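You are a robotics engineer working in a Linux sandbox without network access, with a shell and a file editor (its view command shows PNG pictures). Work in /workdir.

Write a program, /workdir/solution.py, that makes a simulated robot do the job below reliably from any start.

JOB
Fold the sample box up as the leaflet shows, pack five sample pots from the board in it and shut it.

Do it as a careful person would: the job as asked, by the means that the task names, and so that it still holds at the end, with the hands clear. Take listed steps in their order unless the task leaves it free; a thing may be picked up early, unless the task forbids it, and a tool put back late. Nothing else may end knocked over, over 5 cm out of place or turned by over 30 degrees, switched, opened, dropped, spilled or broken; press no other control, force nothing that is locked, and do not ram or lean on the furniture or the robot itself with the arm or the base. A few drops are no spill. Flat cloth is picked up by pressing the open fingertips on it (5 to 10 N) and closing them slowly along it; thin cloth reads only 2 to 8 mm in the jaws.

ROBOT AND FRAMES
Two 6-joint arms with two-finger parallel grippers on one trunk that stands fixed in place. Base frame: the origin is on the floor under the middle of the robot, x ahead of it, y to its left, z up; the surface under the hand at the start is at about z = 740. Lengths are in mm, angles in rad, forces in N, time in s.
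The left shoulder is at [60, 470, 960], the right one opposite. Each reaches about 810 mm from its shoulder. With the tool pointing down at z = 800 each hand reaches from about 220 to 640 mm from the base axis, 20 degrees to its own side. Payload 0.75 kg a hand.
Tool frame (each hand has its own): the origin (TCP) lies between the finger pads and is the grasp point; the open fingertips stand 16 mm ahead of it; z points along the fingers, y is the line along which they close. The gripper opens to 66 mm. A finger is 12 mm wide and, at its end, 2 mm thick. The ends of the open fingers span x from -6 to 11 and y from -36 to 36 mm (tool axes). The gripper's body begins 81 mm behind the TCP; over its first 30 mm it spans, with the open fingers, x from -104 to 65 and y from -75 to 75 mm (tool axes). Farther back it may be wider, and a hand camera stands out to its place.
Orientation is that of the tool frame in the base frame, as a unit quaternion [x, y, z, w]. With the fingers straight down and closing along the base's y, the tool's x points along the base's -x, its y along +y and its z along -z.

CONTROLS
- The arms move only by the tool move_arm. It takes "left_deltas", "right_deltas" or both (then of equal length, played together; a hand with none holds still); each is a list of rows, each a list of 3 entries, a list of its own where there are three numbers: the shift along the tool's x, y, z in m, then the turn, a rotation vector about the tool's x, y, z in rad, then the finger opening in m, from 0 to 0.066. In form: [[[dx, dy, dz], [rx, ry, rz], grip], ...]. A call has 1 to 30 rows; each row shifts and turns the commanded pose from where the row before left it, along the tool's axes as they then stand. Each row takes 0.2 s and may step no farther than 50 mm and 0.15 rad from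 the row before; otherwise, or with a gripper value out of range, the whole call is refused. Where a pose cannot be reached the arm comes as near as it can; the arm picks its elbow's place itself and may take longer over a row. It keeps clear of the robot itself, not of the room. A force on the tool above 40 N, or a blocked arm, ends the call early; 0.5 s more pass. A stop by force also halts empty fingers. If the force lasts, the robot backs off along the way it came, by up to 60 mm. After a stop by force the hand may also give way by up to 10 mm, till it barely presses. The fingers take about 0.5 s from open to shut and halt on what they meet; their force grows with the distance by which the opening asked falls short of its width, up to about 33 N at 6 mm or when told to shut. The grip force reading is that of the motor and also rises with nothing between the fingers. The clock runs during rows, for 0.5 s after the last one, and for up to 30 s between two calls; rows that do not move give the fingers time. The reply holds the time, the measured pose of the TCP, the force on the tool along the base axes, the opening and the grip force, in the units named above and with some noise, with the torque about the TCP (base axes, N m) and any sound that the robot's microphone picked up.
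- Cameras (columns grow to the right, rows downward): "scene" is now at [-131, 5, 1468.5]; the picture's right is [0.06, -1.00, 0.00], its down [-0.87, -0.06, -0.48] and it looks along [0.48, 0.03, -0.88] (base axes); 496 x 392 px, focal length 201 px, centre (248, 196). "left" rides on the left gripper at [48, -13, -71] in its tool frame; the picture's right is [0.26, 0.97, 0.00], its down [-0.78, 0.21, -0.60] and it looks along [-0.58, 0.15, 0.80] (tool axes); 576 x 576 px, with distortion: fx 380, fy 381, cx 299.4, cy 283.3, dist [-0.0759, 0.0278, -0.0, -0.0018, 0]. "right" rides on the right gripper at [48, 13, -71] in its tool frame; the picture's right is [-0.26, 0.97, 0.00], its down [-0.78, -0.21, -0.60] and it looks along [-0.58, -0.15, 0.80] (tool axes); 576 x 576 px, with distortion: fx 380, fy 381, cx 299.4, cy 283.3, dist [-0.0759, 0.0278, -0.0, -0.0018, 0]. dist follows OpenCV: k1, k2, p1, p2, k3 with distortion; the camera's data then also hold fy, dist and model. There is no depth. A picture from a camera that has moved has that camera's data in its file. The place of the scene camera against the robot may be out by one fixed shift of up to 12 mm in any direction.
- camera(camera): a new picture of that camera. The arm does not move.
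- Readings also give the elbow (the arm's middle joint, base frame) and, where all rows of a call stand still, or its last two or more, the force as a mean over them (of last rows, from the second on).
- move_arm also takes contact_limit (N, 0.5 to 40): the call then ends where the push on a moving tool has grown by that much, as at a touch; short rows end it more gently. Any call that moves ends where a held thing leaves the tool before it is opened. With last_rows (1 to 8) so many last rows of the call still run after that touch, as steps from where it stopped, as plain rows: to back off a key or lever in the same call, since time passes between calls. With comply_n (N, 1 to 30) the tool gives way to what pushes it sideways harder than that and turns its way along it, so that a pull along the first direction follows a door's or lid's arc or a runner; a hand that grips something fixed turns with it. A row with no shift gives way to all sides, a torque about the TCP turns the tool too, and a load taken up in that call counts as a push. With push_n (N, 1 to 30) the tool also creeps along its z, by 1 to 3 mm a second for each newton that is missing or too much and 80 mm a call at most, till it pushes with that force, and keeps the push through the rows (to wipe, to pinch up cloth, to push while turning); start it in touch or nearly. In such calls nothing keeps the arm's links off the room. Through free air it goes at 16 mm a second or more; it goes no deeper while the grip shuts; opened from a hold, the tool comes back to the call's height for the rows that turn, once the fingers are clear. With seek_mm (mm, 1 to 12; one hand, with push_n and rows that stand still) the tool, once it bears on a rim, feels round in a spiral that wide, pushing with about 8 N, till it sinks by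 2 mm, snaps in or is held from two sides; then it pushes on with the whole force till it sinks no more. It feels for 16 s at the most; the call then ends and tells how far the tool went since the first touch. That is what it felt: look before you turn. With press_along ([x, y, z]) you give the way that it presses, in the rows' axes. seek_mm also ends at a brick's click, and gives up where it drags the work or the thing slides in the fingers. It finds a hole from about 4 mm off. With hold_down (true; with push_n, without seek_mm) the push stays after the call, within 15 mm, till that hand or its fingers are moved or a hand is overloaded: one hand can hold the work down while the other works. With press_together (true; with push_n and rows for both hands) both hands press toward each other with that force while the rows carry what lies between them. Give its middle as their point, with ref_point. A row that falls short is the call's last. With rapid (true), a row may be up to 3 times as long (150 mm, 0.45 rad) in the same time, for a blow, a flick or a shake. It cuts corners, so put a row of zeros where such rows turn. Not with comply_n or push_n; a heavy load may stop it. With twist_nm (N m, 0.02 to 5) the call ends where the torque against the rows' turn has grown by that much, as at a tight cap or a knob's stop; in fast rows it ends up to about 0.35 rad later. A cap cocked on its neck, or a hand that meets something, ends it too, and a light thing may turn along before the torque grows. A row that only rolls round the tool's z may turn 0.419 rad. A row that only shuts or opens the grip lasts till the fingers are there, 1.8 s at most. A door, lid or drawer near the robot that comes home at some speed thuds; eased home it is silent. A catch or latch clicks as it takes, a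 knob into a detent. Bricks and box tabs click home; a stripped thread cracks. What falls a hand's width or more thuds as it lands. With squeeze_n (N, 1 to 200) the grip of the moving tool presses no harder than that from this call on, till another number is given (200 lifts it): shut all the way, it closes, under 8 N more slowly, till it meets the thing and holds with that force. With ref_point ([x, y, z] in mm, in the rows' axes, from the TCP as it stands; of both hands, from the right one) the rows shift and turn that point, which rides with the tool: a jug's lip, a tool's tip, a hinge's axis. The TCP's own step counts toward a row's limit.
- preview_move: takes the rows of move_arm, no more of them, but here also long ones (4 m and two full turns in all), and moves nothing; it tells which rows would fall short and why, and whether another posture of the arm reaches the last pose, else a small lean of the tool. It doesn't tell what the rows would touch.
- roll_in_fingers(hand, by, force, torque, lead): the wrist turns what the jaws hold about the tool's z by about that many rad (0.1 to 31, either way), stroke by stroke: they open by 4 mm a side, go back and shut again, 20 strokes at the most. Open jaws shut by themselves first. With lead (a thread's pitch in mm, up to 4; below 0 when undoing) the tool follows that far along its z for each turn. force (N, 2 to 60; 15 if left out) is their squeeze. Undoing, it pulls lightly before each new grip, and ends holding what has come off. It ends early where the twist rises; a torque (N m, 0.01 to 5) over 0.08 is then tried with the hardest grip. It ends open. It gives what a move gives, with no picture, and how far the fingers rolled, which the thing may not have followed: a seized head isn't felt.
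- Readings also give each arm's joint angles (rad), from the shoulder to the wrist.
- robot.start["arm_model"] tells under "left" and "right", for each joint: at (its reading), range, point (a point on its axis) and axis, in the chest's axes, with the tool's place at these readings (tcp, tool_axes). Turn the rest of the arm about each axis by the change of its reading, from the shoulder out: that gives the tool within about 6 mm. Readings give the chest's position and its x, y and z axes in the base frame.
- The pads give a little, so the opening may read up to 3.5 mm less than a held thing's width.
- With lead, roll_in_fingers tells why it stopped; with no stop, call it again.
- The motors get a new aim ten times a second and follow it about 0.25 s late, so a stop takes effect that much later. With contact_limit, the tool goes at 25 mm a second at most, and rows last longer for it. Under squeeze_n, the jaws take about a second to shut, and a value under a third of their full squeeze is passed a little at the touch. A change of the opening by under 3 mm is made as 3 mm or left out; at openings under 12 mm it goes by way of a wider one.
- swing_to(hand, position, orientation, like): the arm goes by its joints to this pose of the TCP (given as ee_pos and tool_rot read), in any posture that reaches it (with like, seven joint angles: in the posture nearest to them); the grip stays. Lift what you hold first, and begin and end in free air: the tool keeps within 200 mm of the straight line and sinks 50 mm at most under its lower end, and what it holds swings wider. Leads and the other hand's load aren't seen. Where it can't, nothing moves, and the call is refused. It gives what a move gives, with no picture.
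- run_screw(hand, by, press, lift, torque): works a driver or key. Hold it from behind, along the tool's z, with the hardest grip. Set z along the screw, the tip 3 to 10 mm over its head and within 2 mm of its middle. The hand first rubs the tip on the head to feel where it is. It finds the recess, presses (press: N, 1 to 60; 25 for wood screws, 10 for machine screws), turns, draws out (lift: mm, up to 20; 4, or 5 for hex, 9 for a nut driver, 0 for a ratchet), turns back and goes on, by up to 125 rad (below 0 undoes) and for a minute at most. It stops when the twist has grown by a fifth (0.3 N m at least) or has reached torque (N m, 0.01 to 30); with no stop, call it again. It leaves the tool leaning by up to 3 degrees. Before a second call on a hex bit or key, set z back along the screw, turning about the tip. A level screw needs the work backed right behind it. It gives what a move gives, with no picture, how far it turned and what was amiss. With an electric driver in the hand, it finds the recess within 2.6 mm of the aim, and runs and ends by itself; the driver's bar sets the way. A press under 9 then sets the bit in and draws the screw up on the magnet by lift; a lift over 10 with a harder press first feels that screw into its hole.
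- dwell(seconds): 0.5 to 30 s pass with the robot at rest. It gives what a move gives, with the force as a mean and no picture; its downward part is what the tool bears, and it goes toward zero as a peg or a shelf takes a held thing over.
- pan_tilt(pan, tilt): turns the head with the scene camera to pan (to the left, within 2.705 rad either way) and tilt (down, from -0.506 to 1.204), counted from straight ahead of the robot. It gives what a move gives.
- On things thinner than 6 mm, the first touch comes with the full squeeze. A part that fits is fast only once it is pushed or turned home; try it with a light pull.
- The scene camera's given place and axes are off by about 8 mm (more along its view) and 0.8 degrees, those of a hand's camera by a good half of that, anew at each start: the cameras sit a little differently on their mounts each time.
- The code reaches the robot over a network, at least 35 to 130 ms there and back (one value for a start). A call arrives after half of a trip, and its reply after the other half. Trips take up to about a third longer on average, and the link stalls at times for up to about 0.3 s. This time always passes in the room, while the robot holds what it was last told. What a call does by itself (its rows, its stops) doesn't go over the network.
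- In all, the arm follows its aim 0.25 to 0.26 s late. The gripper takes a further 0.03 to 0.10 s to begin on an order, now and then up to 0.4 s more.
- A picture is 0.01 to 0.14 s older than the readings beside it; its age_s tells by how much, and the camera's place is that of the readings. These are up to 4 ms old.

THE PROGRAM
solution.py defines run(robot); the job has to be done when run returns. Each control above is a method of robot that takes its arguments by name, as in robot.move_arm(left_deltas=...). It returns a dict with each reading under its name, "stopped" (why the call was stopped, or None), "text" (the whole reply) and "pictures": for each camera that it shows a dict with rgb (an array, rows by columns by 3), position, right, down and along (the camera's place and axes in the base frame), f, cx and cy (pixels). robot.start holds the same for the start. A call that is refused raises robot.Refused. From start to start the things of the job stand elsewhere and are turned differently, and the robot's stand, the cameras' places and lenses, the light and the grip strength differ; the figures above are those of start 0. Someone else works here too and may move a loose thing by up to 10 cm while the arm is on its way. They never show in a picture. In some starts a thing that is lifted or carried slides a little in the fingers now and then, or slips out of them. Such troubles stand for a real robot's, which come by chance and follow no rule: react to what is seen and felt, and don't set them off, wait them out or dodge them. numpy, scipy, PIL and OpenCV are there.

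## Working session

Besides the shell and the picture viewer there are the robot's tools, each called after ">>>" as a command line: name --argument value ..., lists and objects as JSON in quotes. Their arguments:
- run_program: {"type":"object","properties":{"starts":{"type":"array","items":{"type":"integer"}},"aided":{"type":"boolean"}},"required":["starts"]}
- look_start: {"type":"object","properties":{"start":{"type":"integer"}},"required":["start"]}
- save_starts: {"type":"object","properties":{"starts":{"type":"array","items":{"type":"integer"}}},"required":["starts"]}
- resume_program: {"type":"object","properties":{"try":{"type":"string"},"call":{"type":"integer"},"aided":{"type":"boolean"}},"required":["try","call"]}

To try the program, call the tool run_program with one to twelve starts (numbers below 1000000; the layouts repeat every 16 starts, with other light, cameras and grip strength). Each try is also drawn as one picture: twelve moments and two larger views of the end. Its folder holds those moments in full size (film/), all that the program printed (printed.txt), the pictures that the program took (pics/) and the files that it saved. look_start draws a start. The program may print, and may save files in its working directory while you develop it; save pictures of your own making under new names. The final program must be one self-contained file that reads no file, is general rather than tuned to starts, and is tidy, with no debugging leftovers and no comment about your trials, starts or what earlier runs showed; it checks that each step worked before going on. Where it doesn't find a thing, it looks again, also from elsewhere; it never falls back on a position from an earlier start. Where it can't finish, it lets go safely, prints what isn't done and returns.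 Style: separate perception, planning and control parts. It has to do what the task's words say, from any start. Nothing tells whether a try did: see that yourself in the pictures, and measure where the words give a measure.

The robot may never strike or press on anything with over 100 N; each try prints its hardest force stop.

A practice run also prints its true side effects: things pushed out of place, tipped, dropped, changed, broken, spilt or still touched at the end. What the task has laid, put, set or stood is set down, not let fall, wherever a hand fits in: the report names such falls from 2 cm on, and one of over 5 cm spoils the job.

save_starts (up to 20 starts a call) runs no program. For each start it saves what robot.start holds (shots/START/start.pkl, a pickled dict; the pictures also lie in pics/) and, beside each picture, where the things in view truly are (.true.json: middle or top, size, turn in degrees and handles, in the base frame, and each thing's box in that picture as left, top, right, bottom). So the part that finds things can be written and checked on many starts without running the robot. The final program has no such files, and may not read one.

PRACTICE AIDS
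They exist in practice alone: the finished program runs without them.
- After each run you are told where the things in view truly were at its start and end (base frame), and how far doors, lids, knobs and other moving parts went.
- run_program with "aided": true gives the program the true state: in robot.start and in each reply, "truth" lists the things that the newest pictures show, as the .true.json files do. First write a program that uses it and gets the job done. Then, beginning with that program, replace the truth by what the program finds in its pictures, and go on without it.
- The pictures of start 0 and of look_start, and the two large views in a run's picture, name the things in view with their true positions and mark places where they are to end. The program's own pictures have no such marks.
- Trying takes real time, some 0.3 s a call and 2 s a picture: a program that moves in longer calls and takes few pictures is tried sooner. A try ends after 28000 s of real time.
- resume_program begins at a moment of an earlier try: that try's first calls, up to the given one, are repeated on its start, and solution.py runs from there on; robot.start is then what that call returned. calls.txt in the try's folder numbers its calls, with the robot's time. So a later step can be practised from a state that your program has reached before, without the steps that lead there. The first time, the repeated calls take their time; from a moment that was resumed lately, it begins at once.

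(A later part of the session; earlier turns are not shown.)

```bash
cd /workdir; cat src/a_base.py
```

```text
"""Fold a roll-end sample box, pack five pots in it and shut it.

Parts: geometry, models (arms, hands, box), perception, planning, control, and the job itself.
Lengths are in mm. Joint angles are in rad, all other angles in degrees. The box frame has its origin on the table
under the middle of the base panel, Y toward the lid and X to the right as seen from the front wall.
"""
import contextlib
import functools
import itertools
import re
from dataclasses import dataclass, field, replace

import cv2
import numpy as np
from scipy.ndimage import map_coordinates
from scipy.sparse import coo_matrix
from scipy.sparse.csgraph import dijkstra
from scipy.spatial.distance import cdist
from scipy.spatial.transform import Rotation, Slerp


class Trouble(Exception):
    """A step cannot go on as it was planned."""


# ======================================================================================================================
# Geometry
# ======================================================================================================================

X, Y, Z = np.eye(3)


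def sind(angle):
    return np.sin(np.radians(angle))


def cosd(angle):
    return np.cos(np.radians(angle))


def unit(v):
    v = np.asarray(v, float)
    return v / np.maximum(np.linalg.norm(v, axis=-1, keepdims=True), 1e-12)


def spin(axis, angle):
    """Rotation matrices about coordinate axis 0, 1 or 2 for any array of angles in rad."""
    angle = np.asarray(angle, float)
    i, j = (axis + 1) % 3, (axis + 2) % 3
    rot = np.zeros(angle.shape + (3, 3))
    rot[..., axis, axis] = 1
    rot[..., i, i] = rot[..., j, j] = np.cos(angle)
    rot[..., j, i] = np.sin(angle)
    rot[..., i, j] = -rot[..., j, i]
    return rot


def turn(axis, degrees):
    return spin(axis, np.radians(degrees))


def from_rotvec(v):
    return cv2.Rodrigues(np.asarray(v, float))[0]


def to_rotvec(rot):
    return Rotation.from_matrix(rot).as_rotvec()


def rotate(rot, v):
    return (rot @ np.asarray(v, float)[..., None])[..., 0]


def wrap(degrees):
    return (degrees + 180.0) % 360.0 - 180.0


def vectors(x, y, z):
    return np.stack(np.broadcast_arrays(x, y, z), axis=-1).astype(float)


def ramp(start, end, step):
    """Even values after start, up to and with end, at most step apart."""
    start, end = np.asarray(start, float), np.asarray(end, float)
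    count = max(1, int(np.ceil(np.linalg.norm(end - start) / step)))
    return np.linspace(start, end, count + 1)[1:]


def polyline(points, step):
    points = np.asarray(points, float)
    return np.concatenate([points[:1]] + [ramp(a, b, step) for a, b in zip(points, points[1:])])


@dataclass
class Frame:
    origin: np.ndarray
    rot: np.ndarray

    @staticmethod
    def flat(x, y, yaw, z=0.0):
        return Frame(np.array([x, y, z], float), turn(2, yaw))

    @staticmethod
    def of_step(step):
        """The frame that is shifted by the first three numbers and turned by the last three."""
        return Frame(np.array(step[:3], float), from_rotvec(np.radians(step[3:])))

    def __matmul__(self, inner):
        return Frame(self.out(inner.origin), self.rot @ inner.rot)

    def inverse(self):
        return Frame(self.into(np.zeros(3)), self.rot.T)

    def out(self, points):
        return np.asarray(points, float) @ self.rot.T + self.origin

    def into(self, points):
        return (np.asarray(points, float) - self.origin) @ self.rot


@dataclass
class Solid:
    """A block whose upright edges may be rounded off, up to a cylinder."""
    frame: Frame
    half: tuple
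    rounding: float = 0.0

    def distance(self, points):
        beyond = np.abs(self.frame.into(points)) - self.half
        flat = beyond[..., :2] + self.rounding
        side = np.hypot(*np.moveaxis(np.maximum(flat, 0), -1, 0)) + np.minimum(flat.max(-1), 0) - self.rounding
        top = beyond[..., 2]
        return np.hypot(np.maximum(side, 0), np.maximum(top, 0)) + np.minimum(np.maximum(side, top), 0)

    def hides(self, eye, points, margin=0.0):
        start = self.frame.into(eye)
        ray = self.frame.into(points) - start + 1e-9
        half = np.add(self.half, margin)
        one, other = (-half - start) / ray, (half - start) / ray
        return np.maximum(np.minimum(one, other).max(-1), 0) < np.minimum(np.maximum(one, other).min(-1), 1)


# ======================================================================================================================
# Models: arms and hands
# ======================================================================================================================

HANDS = ('left', 'right')
OTHER = {'left': 'right', 'right': 'left'}
TABLE_Z = 740.0
SHOULDER = {'left': np.array([60.0, 470.0, 960.0]), 'right': np.array([60.0, -470.0, 960.0])}
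UPPER_ARM, FOREARM, WRIST_TO_TCP = np.array([59.5, 0.0, 300.0]), 300.0, 199.8
JOINT_RANGE = np.array([[-3.054, 3.054], [-1.815, 1.2217], [0.3, 3.107], [-3.054, 3.054], [0.25, 2.199], [-3.054, 3.054]])
JOINT_STIFFNESS = np.array([75.0, 262.0, 330.0, 70.0, 145.0, 18.0])
FULL_GAP, TIP_AHEAD, PADS = 66.0, 16.0, np.array([4.0, 0.0, 8.0])
TABLE = Solid(Frame.flat(510, 200, 0, TABLE_Z), (290, 500, 100))
PLINTH = Solid(Frame.flat(-67, 0, 0, 805), (250, 700, 33))


class Arm:
    """Where the links of one arm are, for an array of joint angles."""

    def __init__(self, hand, q):
        q = np.asarray(q, float)
        waist = spin(2, q[..., 0])
        upper = waist @ spin(1, q[..., 1])
        fore = upper @ spin(1, q[..., 2])
        rolled = fore @ spin(2, q[..., 3])
        self.rot = rolled @ spin(1, q[..., 4]) @ spin(2, q[..., 5])
        self.shoulder = np.broadcast_to(SHOULDER[hand], q.shape[:-1] + (3,))
        self.elbow = self.shoulder + upper @ UPPER_ARM
        self.wrist = self.elbow + fore[..., 2] * FOREARM
        self.tcp = self.wrist + self.rot[..., 2] * WRIST_TO_TCP
        self.axes = np.stack([waist[..., 2], waist[..., 1], waist[..., 1], fore[..., 2], rolled[..., 1],
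                              self.rot[..., 2]], axis=-2)
        self.pivots = np.stack([self.shoulder] * 2 + [self.elbow] + [self.wrist] * 3, axis=-2)

    def torques(self, point, force):
        """Joint torques in N m that go with a force at a point of the hand."""
        levers = np.cross(self.axes, point[..., None, :] - self.pivots)
        return (levers * np.asarray(force, float)[..., None, :]).sum(-1) / 1000

    def weight_torques(self):
        fore = self.wrist - self.elbow
        masses = [(0.8, self.shoulder + 0.75 * (self.elbow - self.shoulder), 1), (0.35, self.elbow + 0.35 * fore, 2),
                  (0.42, self.elbow + 0.83 * fore, 3), (0.12, self.wrist + 46 * self.rot[..., 2], 4),
                  (0.75, self.wrist + self.rot @ np.array([-10.0, 0.0, 110.0]), 5)]
        return sum(self.torques(place, -9.81 * mass * Z) * (np.arange(6) <= last) for mass, place, last in masses)

    def balls(self, gap):
        """Centres of the balls that cover fingers, hand and forearm, in the order of BALL_RADII."""
        hand = hand_balls(gap) @ np.swapaxes(self.rot, -1, -2) + self.tcp[..., None, :]
        fore = self.wrist[..., None, :] + FOREARM_BALLS[:, None] * (self.elbow - self.wrist)[..., None, :]
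        return np.concatenate([hand, fore], axis=-2)


def solve_arm(hand, tcp, rot):
    """Joint angles for tool poses, elbow up and wrist bent down. Beyond its length the arm is stretched out."""
    x, y, z = np.moveaxis(tcp - rot[..., 2] * WRIST_TO_TCP - SHOULDER[hand], -1, 0)
    upper, offset = np.linalg.norm(UPPER_ARM), np.arctan2(UPPER_ARM[0], UPPER_ARM[2])
    cosine = np.clip((x * x + y * y + z * z - upper ** 2 - FOREARM ** 2) / (2 * upper * FOREARM), -1, 1)
    bend = np.arccos(cosine)
    waist = np.arctan2(y, x)
    shoulder = np.arctan2(np.hypot(x, y), z) - np.arctan2(FOREARM * np.sin(bend), upper + FOREARM * cosine) - offset
    wrist = np.swapaxes(spin(2, waist) @ spin(1, shoulder + bend + offset), -1, -2) @ rot
    return np.stack([waist, shoulder, bend + offset, np.arctan2(wrist[..., 1, 2], wrist[..., 0, 2]),
                     np.arccos(np.clip(wrist[..., 2, 2], -1, 1)), np.arctan2(wrist[..., 2, 1], -wrist[..., 2, 0])], -1)


def cover_hand():
    """Balls (x, y, z, radius) in the tool frame, for shut fingers, and the finger that each one rides on."""
    finger = [(x, y, z, r) for xs, y, z, r in [((1, 7), 1.7, 13, 2.6), ((-1, 9), 4, 4, 4), ((-3, 10), 6, -6, 6),
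                                               ((-5, 12), 9, -18, 8), ((-10, 3, 16), 13, -33, 10),
                                               ((-16, 2, 19), 16, -48, 12), ((-10, 10), 17, -64, 12)] for x in xs]
    body = [(x, y, -85, 13) for x in (-9, 9) for y in (-64, -43, -21, 0, 21, 43, 64)]
    body += [(x, y, z, 20) for x in (-19, -2) for y in (-13, 13) for z in (-110, -135)]
    body += [(x, y, z, 17) for x, z in ((-97, -113), (-76, -121), (-50, -118)) for y in (-9, 9)]
    body += [(x, y, -84, 14) for x in (32, 52) for y in (-13, 13)]
    body += [(-3, 0, z, 40) for z in (-165, -195)]
    balls = [(x, side * y, z, r) for side in (-1, 1) for x, y, z, r in finger] + body
    return np.array(balls, float), np.repeat([-1.0, 1.0, 0.0], [len(finger), len(finger), len(body)])


HAND_BALLS, BALL_SIDES = cover_hand()
FOREARM_BALLS = np.linspace(0.15, 0.9, 6)
BALL_RADII = np.r_[HAND_BALLS[:, 3], np.full(len(FOREARM_BALLS), 36.0)]
ON_FINGER = np.r_[BALL_SIDES != 0, np.zeros(len(FOREARM_BALLS), bool)]


def hand_balls(gap):
    return HAND_BALLS[:, :3] + np.multiply.outer(np.asarray(gap, float) / 2, BALL_SIDES)[..., None] * Y


def hand_rot(heading=0.0, tilt=0.0, lean=0.0, flip=1):
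    """Fingers down, closing along the heading; the wrist tilts toward the heading and leans to the left of it.

    The finger at flip * y of the tool is the one that lies ahead."""
    upright = np.array([[0.0, flip, 0.0], [flip, 0.0, 0.0], [0.0, 0.0, -1.0]])
    return turn(2, heading) @ turn(1, tilt) @ turn(0, -np.asarray(lean, float)) @ upright


def fingertip(rot, side=0, gap=0.0):
    """In the tool frame, the lowest point of one finger's end (side +-1) or the point between the two (side 0)."""
    return vectors(4 - 5 * np.clip(10 * rot[..., 2, 0], -1, 1), np.multiply(side, gap) / 2, TIP_AHEAD)


@dataclass
class Stroke:
    """Poses of a hand in a row, with the finger gap, the opening to ask for, and the force to exert at the tip."""
    tcp: np.ndarray
    rot: np.ndarray
    tip: np.ndarray
    gap: np.ndarray
    grip: np.ndarray
    force: np.ndarray

    @staticmethod
    def of_tip(points, rot, gap=0.0, side=0, grip=None, force=(0, 0, 0)):
        points, rot = np.atleast_2d(np.asarray(points, float)), np.asarray(rot, float).reshape(-1, 3, 3)
        count = max(len(points), len(rot), np.size(gap), np.size(grip), len(np.atleast_2d(force)))
        rot, gap = np.broadcast_to(rot, (count, 3, 3)), np.broadcast_to(np.asarray(gap, float), count)
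        points = np.broadcast_to(points, (count, 3))
        grip = np.clip(np.broadcast_to(gap if grip is None else grip, count), 0, FULL_GAP)
        return Stroke(points - rotate(rot, fingertip(rot, side, gap)), rot, points, gap, grip,
                      np.broadcast_to(np.asarray(force, float), (count, 3)))

    @staticmethod
    def of_pads(points, rot, gap=0.0):
        """Poses with the middle of the finger pads at these points."""
        return Stroke.of_tip(points + rotate(rot, fingertip(rot) - PADS), rot, gap)

    def __len__(self):
        return len(self.tcp)

    def __add__(self, other):
        return Stroke(*(np.concatenate(pair) for pair in zip(vars(self).values(), vars(other).values())))

    def __getitem__(self, rows):
        rows = [rows] if np.isscalar(rows) else rows
        return Stroke(*(part[rows] for part in vars(self).values()))

    def placed(self, frame):
        return Stroke(frame.out(self.tcp), frame.rot @ self.rot, frame.out(self.tip), self.gap, self.grip,
                      self.force @ frame.rot.T)

    def shifted(self, by):
        return replace(self, tcp=self.tcp + by, tip=self.tip + by)

    def turned(self, rot):
        """The same way of the tip, with the hand turned about it."""
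        return replace(self, tcp=self.tip + (self.tcp - self.tip) @ rot.T, rot=rot @ self.rot)

    def onward(self, by, step):
        """A straight move on from the last pose."""
        shifts = ramp(np.zeros(3), by, step)
        return self[[-1] * len(shifts)].shifted(shifts)

    def pushing(self, force):
        return replace(self, force=np.broadcast_to(np.asarray(force, float), self.force.shape))

    def opened(self, gap):
        return replace(self, gap=np.full(len(self), float(gap)), grip=np.full(len(self), float(gap)))


# ======================================================================================================================
# Models: the box and the things around it
# ======================================================================================================================

CARD = 3.0
POT_RADIUS, POT_HEIGHT, POT_LID, POT_COUNT = 21.0, 25.0, 9.0, 5
BOARD_HALF = (80.0, 120.0, 4.5)
LEAFLET_SHEET = np.array([(-210, -96.5, 0), (210, -96.5, 0), (210, 40, 265), (-210, 40, 265)])
TAB_SPAN, TAB_LENGTH, SLOT_SPAN, SLOT_ROW = (39, 72), 2.8, (38, 74), (-69.5, -65.5)


@dataclass
class Panel:
    """A panel of the flat blank: its outline, the middle of its crease, and the heading from it to its parent."""
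    parent: str
    crease: tuple
    heading: float
    outline: list

    def __post_init__(self):
        self.outline = np.array(self.outline, float)
        self.frame = Frame.flat(*self.crease, self.heading)
        self.length = -self.frame.into(vectors(*self.outline.T, 0))[:, 0].min()

    def mirrored(self):
        return Panel(self.parent.replace('right', 'left'), (-self.crease[0], self.crease[1]), 180 - self.heading,
                     self.outline[::-1] * (-1, 1))

    def folded(self, angle):
        """The move that takes the flat panel to this angle against its parent."""
        hinge = self.frame.origin + Z * CARD / 2
        rot = self.frame.rot @ turn(1, angle) @ self.frame.rot.T
        return Frame(hinge - rot @ hinge, rot)


def cut_blank():
    def both(half):
        return half + [(-x, y) for x, y in half[::-1]]

    panels = {
        'base': Panel('', (0, 0), 0, both([(101.5, -74), (101.5, 74)])),
        'right side': Panel('base', (101.5, 0), 180, [(101.5, -70.7), (150.8, -70.7), (150.8, 70.8), (101.5, 70.8)]),
        'right front ear': Panel('right side', (126, -70.7), 90,
                                 [(104.2, -70.7), (104.2, -129.8), (139, -129.8), (148.7, -110), (148.7, -70.7)]),
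        'right back ear': Panel('right side', (126, 70.8), -90,
                                [(103.5, 70.8), (148.5, 70.8), (148.5, 108.5), (138.5, 128.6), (103.5, 128.6)]),
        'front wall': Panel('base', (0, -74), 90, both([(102.4, -123.4), (102.4, -74)])),
        'wall top': Panel('front wall', (0, -123.4), 90, both([(98.3, -130.1), (98.5, -123.4)])),
        'inner wall': Panel('wall top', (0, -130.1), 90, both([(96.7, -175.6), (98.3, -130.1)])),
        'back wall': Panel('base', (0, 74), -90, both([(101.3, 74), (101.3, 123.2)])),
        'lid': Panel('back wall', (0, 123.2), -90, both([(96.8, 123.2), (96.8, 261.2)])),
        'right lid wing': Panel('lid', (96.8, 207), 180, [(96.8, 129), (106.5, 133), (115.8, 140.7), (125.7, 153.5),
                                                          (136.4, 174.6), (136.4, 239), (96.8, 253.8)]),
        'lid flap': Panel('lid', (0, 261.5), -90, both([(90.8, 261.5), (79.3, 300)])),
    }
    panels.update({name.replace('right', 'left'): p.mirrored() for name, p in panels.items() if 'right' in name})
    return panels


PANELS = cut_blank()


def lineage(name):
    """A panel and those that it hangs on."""
    return [name] + lineage(PANELS[name].parent) if name else []


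@dataclass
class Box:
    x: float
    y: float
    yaw: float
    angles: dict = field(default_factory=lambda: dict.fromkeys(list(PANELS)[1:], 0.0))

    @property
    def frame(self):
        return on_table(self.place)

    @property
    def place(self):
        return np.array([self.x, self.y, self.yaw])

    def at(self, place):
        return Box(*map(float, place), dict(self.angles))

    def bent(self, angles):
        return Box(self.x, self.y, self.yaw, {**self.angles, **angles})

    def panel_frames(self):
        """For each panel, the frame that takes its points in the flat blank to where they now are."""
        frames = {'base': self.frame}
        for name, angle in self.angles.items():
            frames[name] = frames[PANELS[name].parent] @ PANELS[name].folded(angle)
        return frames

    def solids(self):
        result = {}
        for name, frame in self.panel_frames().items():
            low, high = PANELS[name].outline.min(0), PANELS[name].outline.max(0)
            result[name] = Solid(frame @ Frame.flat(*(low + high) / 2, 0, CARD / 2), (*(high - low) / 2, CARD / 2))
        return result

    def raised_solids(self):
        return {name: solid for name, solid in self.solids().items() if solid.frame.origin[2] > TABLE_Z + 1.5 * CARD}

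    def rim(self, step, hung_on=('base',)):
        """Points along the outlines of these panels and of all that hang on them."""
        rims = [frame.out(polyline(vectors(*np.r_[PANELS[name].outline, PANELS[name].outline[:1]].T, CARD / 2), step)[1:])
                for name, frame in self.panel_frames().items() if set(lineage(name)) & set(hung_on)]
        return np.concatenate([np.empty((0, 3)), *rims])


def apart(box, other):
    """How far the corners of two bases lie from each other, at the most."""
    corners = vectors(*PANELS['base'].outline.T, 0)
    return np.linalg.norm(box.frame.out(corners) - other.frame.out(corners), axis=1).max()


def on_table(place):
    return Frame.flat(*place, TABLE_Z)


def board_solid(place):
    return Solid(on_table(place) @ Frame.flat(0, 0, 0, BOARD_HALF[2]), BOARD_HALF)


def leaflet_solids(place):
    """The leaning sheet and the plate that it stands on."""
    if place is None:
        return []
    (half, foot, _), (_, top, height) = LEAFLET_SHEET[1:3]
    sheet = Frame(np.array([0, (foot + top) / 2, height / 2]), turn(0, np.degrees(np.arctan2(height, top - foot))))
    return [Solid(on_table(place) @ sheet, (half, np.hypot(height, top - foot) / 2, 2)),
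            Solid(on_table(place) @ Frame.flat(0, 0, 0, 10), (half, -foot, 10))]


def pot_solid(foot, margin=0.0):
    radius, half = POT_RADIUS + margin, POT_HEIGHT / 2
    return Solid(Frame.flat(foot[0], foot[1], 0, foot[2] + half), (radius, radius, half + margin), radius)


@dataclass
class World:
    """All that is known of the table: places of box, board and leaflet, feet of loose pots, spots of packed ones."""
    box: Box
    board: np.ndarray
    leaflet: np.ndarray
    pots: list
    packed: list = field(default_factory=list)

    def fixtures(self):
        return [PLINTH, board_solid(self.board), *leaflet_solids(self.leaflet), *map(pot_solid, self.pots)]

    def screens(self):
        """The things that may hide a part of the box."""
        return self.fixtures()[1:] + self.contents()

    def contents(self):
        return [pot_solid(self.box.frame.out([x, y, CARD])) for x, y in self.packed]

    def foot(self, x, y):
        """The point on which a pot would stand here: in the box, on the board or on the table."""
        point = np.array([x, y, TABLE_Z])
        return point + Z * (CARD if self.in_box(point) else 2 * BOARD_HALF[2] * (board_solid(self.board).distance(point + Z) < 0))

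    def in_box(self, point):
        return bool((np.abs(self.box.frame.into(point)[:2]) < PANELS['base'].outline.max(0)).all())

    def may_stand(self, x, y):
        """Whether a pot outside the box can be here."""
        point = self.foot(x, y) + POT_HEIGHT * Z
        return not self.in_box(point) and all(solid.distance(point) > 0 for solid in [PLINTH, *leaflet_solids(self.leaflet)])

    def without(self, pot):
        return replace(self, pots=[other for other in self.pots if np.linalg.norm(other - pot) > POT_RADIUS])

    def bent(self, angles):
        return replace(self, box=self.box.bent(angles))

    def at(self, place):
        return replace(self, box=self.box.at(place))
```

```bash
cd /workdir; cat src/d_control.py; cat dev/h.py; cat dev/full.py
```

```text
# ======================================================================================================================
# Control
# ======================================================================================================================

SAG = np.array([0.0, 2.1, 2.0, 6.0, 3.0, 0.0]) / 1000
FRICTION = np.array([0.3, 5.6, 4.5, 2.3, 3.3, 2.5]) / 1000
FRICTION_PER_LOAD = np.array([0.0, 1.0, 1.0, 5.0, 3.0, 0.0]) / 1000
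ROW_SHIFT, ROW_TURN, ROW_JOINT, ROWS_PER_CALL, MOST_PAUSES, MOST_ERROR = 42.0, 0.14, 0.17, 30, 8, 9.0


@dataclass
class Servo:
    """What is known of one arm: the joint angles ordered and aimed at, and the way that each joint last went."""
    ordered: np.ndarray
    aim: np.ndarray
    grip: float
    drift: np.ndarray = field(default_factory=lambda: np.zeros(6))
    in_step: bool = False


class Rig:
    """Moves the soft arms to true poses, allowing for their calibration, sag, friction and load."""

    def __init__(self, robot):
        self.robot, self.reading, self.clicks = robot, robot.start, 0
        self.calibration = first_calibrations(robot.start)
        self.servo = {hand: Servo(self.read_joints(hand), self.read_joints(hand), self.gap(hand)) for hand in HANDS}

    def forget_calibration(self):
        self.calibration = first_calibrations(self.robot.start)

    def read_joints(self, hand):
        return read_joints(self.reading, hand)

    def joints(self, hand):
        return self.read_joints(hand) + self.calibration[hand].joints

    def gap(self, hand):
        return read_gap(self.reading, hand)

    def balls(self, hand):
        return Arm(hand, self.joints(hand)).balls(self.gap(hand))[None]

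    def force(self, hand):
        return np.array(self.reading[hand + '_ft_force'], float)

    def torque(self, hand):
        return np.array(self.reading[hand + '_torque'], float)

    def pose(self, hand, side=0):
        """Where the hand truly is, as a stroke of one pose."""
        arm, gap = Arm(hand, self.joints(hand)), self.gap(hand)
        tip = arm.tcp + self.calibration[hand].shift + arm.rot @ fingertip(arm.rot, side, gap)
        return Stroke.of_tip(tip, arm.rot, gap, side, self.servo[hand].grip)

    def locate(self, hand, stroke):
        """Where the point of the hand truly is that the stroke's last pose has as its tip."""
        now = self.pose(hand)
        return now.tcp[0] + now.rot[0] @ stroke.rot[-1].T @ (stroke.tip[-1] - stroke.tcp[-1])

    def within_reach(self, hand, stroke):
        return joint_room(hand, solve_arm(hand, stroke.tcp - self.calibration[hand].shift, stroke.rot)) > -15

    def follow(self, hand, stroke, **options):
        """Plays a stroke; tells whether it ran to its end."""
        calibration = self.calibration[hand]
        if not self.within_reach(hand, stroke).all():
            raise Trouble(f'a pose is beyond the reach of the {hand} arm')
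        joints = solve_arm(hand, stroke.tcp - calibration.shift, stroke.rot)
        load = Arm(hand, joints).torques(stroke.tip - calibration.shift, stroke.force)
        return self.follow_joints(hand, joints, stroke.grip, load, **options)

    def follow_joints(self, hand, joints, grips, load=0.0, carrying=False, **options):
        """Unless a thing is being carried, it is no reason to stop that the fingers lose touch."""
        servo, other = self.servo[hand], self.servo[OTHER[hand]]
        orders, grips = self.orders_for(hand, joints, load), np.broadcast_to(grips, len(joints))
        done, pauses = 0, 0
        while done < len(orders):
            rows, served, kept = [], [], other.ordered
            for number in range(done, len(orders)):
                more = self.rows_between(hand, servo.ordered, orders[number], grips[number])
                if len(rows) + len(more) > ROWS_PER_CALL and rows:
                    break
                rows, served = rows + more, served + [number] * len(more)
                servo.ordered, servo.grip = orders[number], float(grips[number])
            done = served[-1] + 1
            if not self.call('move_arm', **{hand + '_deltas': rows}, **options):
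                row, pauses = re.search(r'row (\d+).*left the tool', self.reading['stopped']), pauses + 1
                if carrying or not row or pauses > MOST_PAUSES:
                    return False
                self.restore(OTHER[hand], kept)
                done = min(served[int(row[1]) - 1] + 1, len(orders) - 1)
        return True

    def orders_for(self, hand, joints, load):
        servo, aims = self.servo[hand], joints - self.calibration[hand].joints
        weights = Arm(hand, joints).weight_torques()
        orders = aims + load / JOINT_STIFFNESS - SAG * weights
        for aim, order, weight in zip(aims, orders, weights):
            servo.drift, servo.aim = np.clip(servo.drift + (aim - servo.aim) / 0.004, -1, 1), aim
            order += servo.drift * (FRICTION + FRICTION_PER_LOAD * np.abs(weight))
        return np.clip(orders, JOINT_RANGE[:, 0] + 0.002, JOINT_RANGE[:, 1] - 0.002)

    def restore(self, hand, order):
        """Gives a hand back the order that a stop has taken from it."""
        servo = self.servo[hand]
        rows, servo.ordered = self.rows_between(hand, servo.ordered, order, servo.grip), order
        self.call('move_arm', **{hand + '_deltas': rows})

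    @staticmethod
    def rows_between(hand, start, end, grip):
        for count in itertools.count(max(1, int(np.ceil(np.abs(end - start).max() / ROW_JOINT)))):
            arm = Arm(hand, np.linspace(start, end, count + 1))
            back = np.swapaxes(arm.rot[:-1], 1, 2)
            shifts, turns = rotate(back, np.diff(arm.tcp, axis=0)), to_rotvec(back @ arm.rot[1:])
            if np.linalg.norm(shifts, axis=1).max() <= ROW_SHIFT and np.linalg.norm(turns, axis=1).max() <= ROW_TURN:
                return [[list(shift / 1000), list(by), float(grip) / 1000] for shift, by in zip(shifts, turns)]

    def call(self, control, **arguments):
        try:
            self.reading = getattr(self.robot, control)(**arguments)
        except self.robot.Refused as refusal:
            for hand in HANDS:
                self.lose_step(hand)
            raise Trouble(f'{control} was refused: {refusal}') from None
        self.clicks += str(self.reading.get('heard')).count('click')
        if self.reading['stopped']:
            for hand in HANDS:
                self.lose_step(hand)
        return not self.reading['stopped']

    def lose_step(self, hand):
        """After a stop the robot holds the arm where it is, without pushing; its aim is no longer known exactly."""
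        servo, joints = self.servo[hand], self.read_joints(hand)
        servo.ordered, servo.in_step = joints - SAG * Arm(hand, self.joints(hand)).weight_torques(), False

    def regain_step(self, hand):
        """In free air, sets the robot's aim to the one on record, which rows can only change by steps."""
        servo = self.servo[hand]
        if not servo.in_step:
            arm = Arm(hand, servo.ordered)
            servo.in_step = self.call('swing_to', hand=hand, position=arm.tcp.tolist(),
                                      orientation=Rotation.from_matrix(arm.rot).as_quat().tolist())

    def move(self, hand, stroke, **options):
        if not self.follow(hand, stroke, **options):
            raise Trouble(f'the {hand} hand was stopped: {self.reading["stopped"]}')

    def wait(self, seconds):
        self.call('dwell', seconds=seconds)

    def touch(self, hand, stroke):
        """Follows a stroke that ends on a level surface, and sets the hand's height by it; tells the error found."""
        calibration = self.calibration[hand]
        self.move(hand, stroke)
        error = self.locate(hand, stroke)[2] - stroke.tip[-1, 2]
        if abs(error) > MOST_ERROR:
            raise Trouble(f'the {hand} hand has not come down where it should')
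        calibration.shift, self.servo[hand].aim = calibration.shift - Z * error, self.read_joints(hand)
        return error

    def press(self, hand, pose, newtons):
        """Feels for the level surface that the pose names, from just above it, and presses a fingertip on it."""
        calibration, shift = self.calibration[hand], self.calibration[hand].shift
        try:
            error = self.touch(hand, pose[[0] * 3].shifted(vectors(0, 0, [6, 3, 1])) + pose.pushing(-3 * Z))
            error += self.touch(hand, pose[[0, 0]].pushing(-newtons * Z))
            if abs(error) > MOST_ERROR or self.force(hand)[2] < newtons / 4:
                raise Trouble(f'the {hand} hand does not press where it should')
        except Trouble:
            calibration.shift = shift
            raise

    def picture(self, camera):
        self.wait(0.5)
        reply = self.robot.camera(camera=camera)
        return View(camera, reply['pictures'][camera], self.reading, self.calibration)


# ---- development harness ----
import pickle,glob,io,time,os,traceback
np.set_printoptions(precision=1,suppress=True,linewidth=220)
G=globals()
import builtins,sys
OUT=[]
def print(*a,**k):
    OUT.append(' '.join(map(str,a)))
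    if LOUD: builtins.print(*a,**k)
LOUD=False
def fail():
    t=traceback.format_exc(limit=-3);OUT.append(t);builtins.print(' | '.join(l.strip() for l in t.split('\n') if l.strip().startswith(('File','<','T','V','I','K','A','N')))[-400:])
class Pk(pickle.Pickler):
    def persistent_id(s,o):
        if isinstance(o,type) and G.get(o.__name__) is o and o.__module__==Trouble.__module__: return o.__name__
        if isinstance(o,Spy): return 'ROBOT'
class Up(pickle.Unpickler):
    robot=None
    def persistent_load(s,n): return s.robot if n=='ROBOT' else G[n]
def dumps(o): f=io.BytesIO();Pk(f).dump(o);return f.getvalue()
def loads(b,robot=None): u=Up(io.BytesIO(b));u.robot=robot;return u.load()
def ab(k): return ''.join(w[0] for w in k.split()).upper() if k!='lid' else 'LID'
class Spy:
    def __init__(s,robot):
        s.r,s.Refused,s.start,s.truth,s.n=robot,robot.Refused,robot.start,{},0;s.log=[];s.take(robot.start)
    def take(s,r):
        pots=[t for t in r.get('truth') or [] if t['name']=='sample pot' and 'centre' in t]
        if pots: s.truth['pots']=pots
        for t in r.get('truth') or []: s.truth[t['name'].replace('sample box ','')]=t
        s.time=r.get('time',getattr(s,'time',0));s.last=r
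    def __getattr__(s,k):
        f=getattr(s.r,k)
        def g(**kw):
            r=f(**kw);s.n+=1;s.take(r)
            s.log.append(f"{s.n} {k} "+' '.join(f"{h[0]} {np.round(r[h+'_ee_pos'],1)} F{np.round(r[h+'_ft_force'])} g{r[h+'_finger_gap']}" for h in HANDS if h+'_deltas' in kw)+f" {len(kw.get('left_deltas',kw.get('right_deltas',[])))}")
            if r.get('stopped') and 'left the tool' not in r['stopped']: print('\n'.join('      '+l for l in s.log[-3:]))
            if r.get('stopped'): print('   STOP',s.n,k,r['stopped'][:90])
            snd=[l for l in r.get('text','').split('\n') if re.search('click|sound|hear|thud|crack|microph',l)]
            if snd: print('   SOUND',s.n,snd,[k for k in r if re.search('sound|hear|mic',k)])
            if 'short' in r.get('text',''): print('   SHORT',s.n,[l for l in r['text'].split('\n') if 'short' in l][0][:160])
            return r
        return g
    def box(s):
        t=s.truth['sample box'];return Box(*t['centre'][:2],t['yaw'],{n:s.truth.get(n,{}).get('now',0.) for n in list(PANELS)[1:]})
LAST={}
def show(b):
    ch={k:a for k,a in b.angles.items() if abs(a-LAST.get(k,0))>1.5};LAST.update(ch)
    return f"{b.x:.0f},{b.y:.0f},{b.yaw:.0f} "+' '.join(f'{ab(k)}:{a:.0f}' for k,a in ch.items())
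class Dev(Job):
    cheat=False;quiet=False;film=()
    def __init__(s,robot,prev=None):
        s.spy=Spy(robot);s.marks={};s.looks=[];s.stage=None;s.extra={}
        if not robot.start.get('time',1)>0: Job.__init__(s,s.spy)
        else:
            for f in sorted(glob.glob('/workdir/runs/*/marks.pkl'))[::-1]:
                s.marks=pickle.load(open(f,'rb'))
                if any(abs(v[0]-robot.start['time'])<.35 for v in s.marks.values()): print(f);break
            else: raise Trouble('no mark')
            s.stage=min(list(s.marks)[::-1],key=lambda k:abs(s.marks[k][0]-robot.start['time']));t,s.spy.n,b=s.marks[s.stage]
            print('resume',s.stage,t,robot.start['time']);st,T=loads(b,s.spy);s.__dict__.update(st);s.spy.truth={**T,**s.spy.truth}
            s.marks={k:v for k,v in s.marks.items() if v[0]<=t}
    def state(s): return {k:v for k,v in s.__dict__.items() if k not in('spy','marks','looks','stage')}
    def mark(s,name):
        while name in s.marks: name+="'"
        r=s.rig.reading;s.rig.reading={k:v for k,v in r.items() if k!='pictures'}
        s.marks[name]=(s.spy.time,s.spy.n,dumps((s.state(),s.spy.truth)));s.rig.reading=r
        print(f'== {name} call {s.spy.n} t {s.spy.time:.0f}',show(s.spy.box()) if 'sample box' in s.spy.truth else '')
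    def do(s,name,f,*a):
        if name in s.marks: return
        f(*a);s.mark(name)
    def note(s,tag,*v):
        if not s.quiet: print('  ',tag,*[x if isinstance(x,str) else np.round(x,1) for x in v],'|',show(s.spy.box()) if 'sample box' in s.spy.truth else '')
    def tip(s,tag,hand,side=0):
        F=s.spy.box().frame;p=s.rig.pose(hand,side);s.note(f'{tag} {hand[0]}',F.into(p.tip[0]),s.rig.force(hand)@F.rot,s.rig.gap(hand))
    def trace(s,tag,hand,stroke,parts=1,**kw):
        for rows in np.array_split(np.arange(len(stroke)),parts):
            part=stroke[rows];s.rig.move(hand,part,**kw);F=s.world.box.frame
            s.note(tag,F.into(part.tip[-1]).round(),'err',(s.rig.locate(hand,part)-part.tip[-1])@F.rot,'F',(s.rig.force(hand)@F.rot).round(),s.rig.gap(hand))
            if s.film: s.spy.camera(camera=hand);print('      ',' '.join(f'{ab(k)} {s.spy.box().frame.into(s.spy.truth[k]["centre"]).round()}' for k in s.film))
    def sight(s,view,reach=0,sweep=0,in_doubt=(),held=()):
        aided='sample box' in s.spy.truth
        s.looks.append(dumps(dict(n=s.spy.n,world=s.world,reach=reach,in_doubt=in_doubt,truth=s.spy.box() if aided else None,views=[packview(view)])))
        b,share=Job.sight(s,view,reach,sweep,in_doubt,held)
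        if aided:
            t=s.spy.box();d=b.place-t.place;d[2]=wrap(d[2])
            print('   fit',s.spy.n,view.camera[0],reach,f'{share:.2f}',d,' '.join(f'{ab(k)}:{a-t.angles[k]:+.0f}' for k,a in b.angles.items() if abs(a-t.angles[k])>6))
        else: print('   fit',s.spy.n,view.camera[0],reach,f'{share:.2f}',b.place)
        return b,share
    def mark_before(s,plan,step):
        print('  plan',step.name,plan.hand,round(plan.merit),plan.way.cost);s.mark('before '+step.name)
    def carry(s,plan):
        print('  carry',plan.hand,plan.start.round(),plan.goal.round(),round(plan.merit),'lean',np.degrees(np.arccos(-plan.pick.rot[0,2,2])).round())
        Job.carry(s,plan);s.mark('pot')
    def work(s):
        if s.world is None: s.survey();s.mark('survey')
        s.fold(FOLDING,CLOSING)
        if 'pots' not in s.done: s.pack()
        s.fold(CLOSING)
    def save(s):
        open('out.txt','w').write('\n'.join(OUT)+'\n');open('log.txt','w').write('\n'.join(s.spy.log));pickle.dump(s.marks,open('marks.pkl','wb'));pickle.dump(s.looks,open('looks.pkl','wb'))
def packview(v):
    d=dict(v.__dict__);d['tones']=cv2.imencode('.jpg',np.clip(np.exp(v.tones)-10,0,255).round().astype(np.uint8),[1,97,cv2.IMWRITE_JPEG_SAMPLING_FACTOR,cv2.IMWRITE_JPEG_SAMPLING_FACTOR_444])[1];d['blind']=np.packbits(v.blind);return d
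def unpackview(d):
    v=View.__new__(View);v.__dict__.update(d);v.tones=np.log(cv2.imdecode(d['tones'],1).astype(np.float32)+10);v.blind=np.unpackbits(d['blind'])[:v.tones[...,0].size].reshape(v.tones.shape[:2])>0;return v
MOST_TROUBLES=6
def run(robot):
    j=Dev(robot);t=time.time()
    try: j.work();j.stand_clear()
    except Exception: fail()
    finally:
        builtins.print(len(j.done),'done',j.troubles,'troubles',j.left_undone()[:1],f'{time.time()-t:.0f}s');j.save()
```

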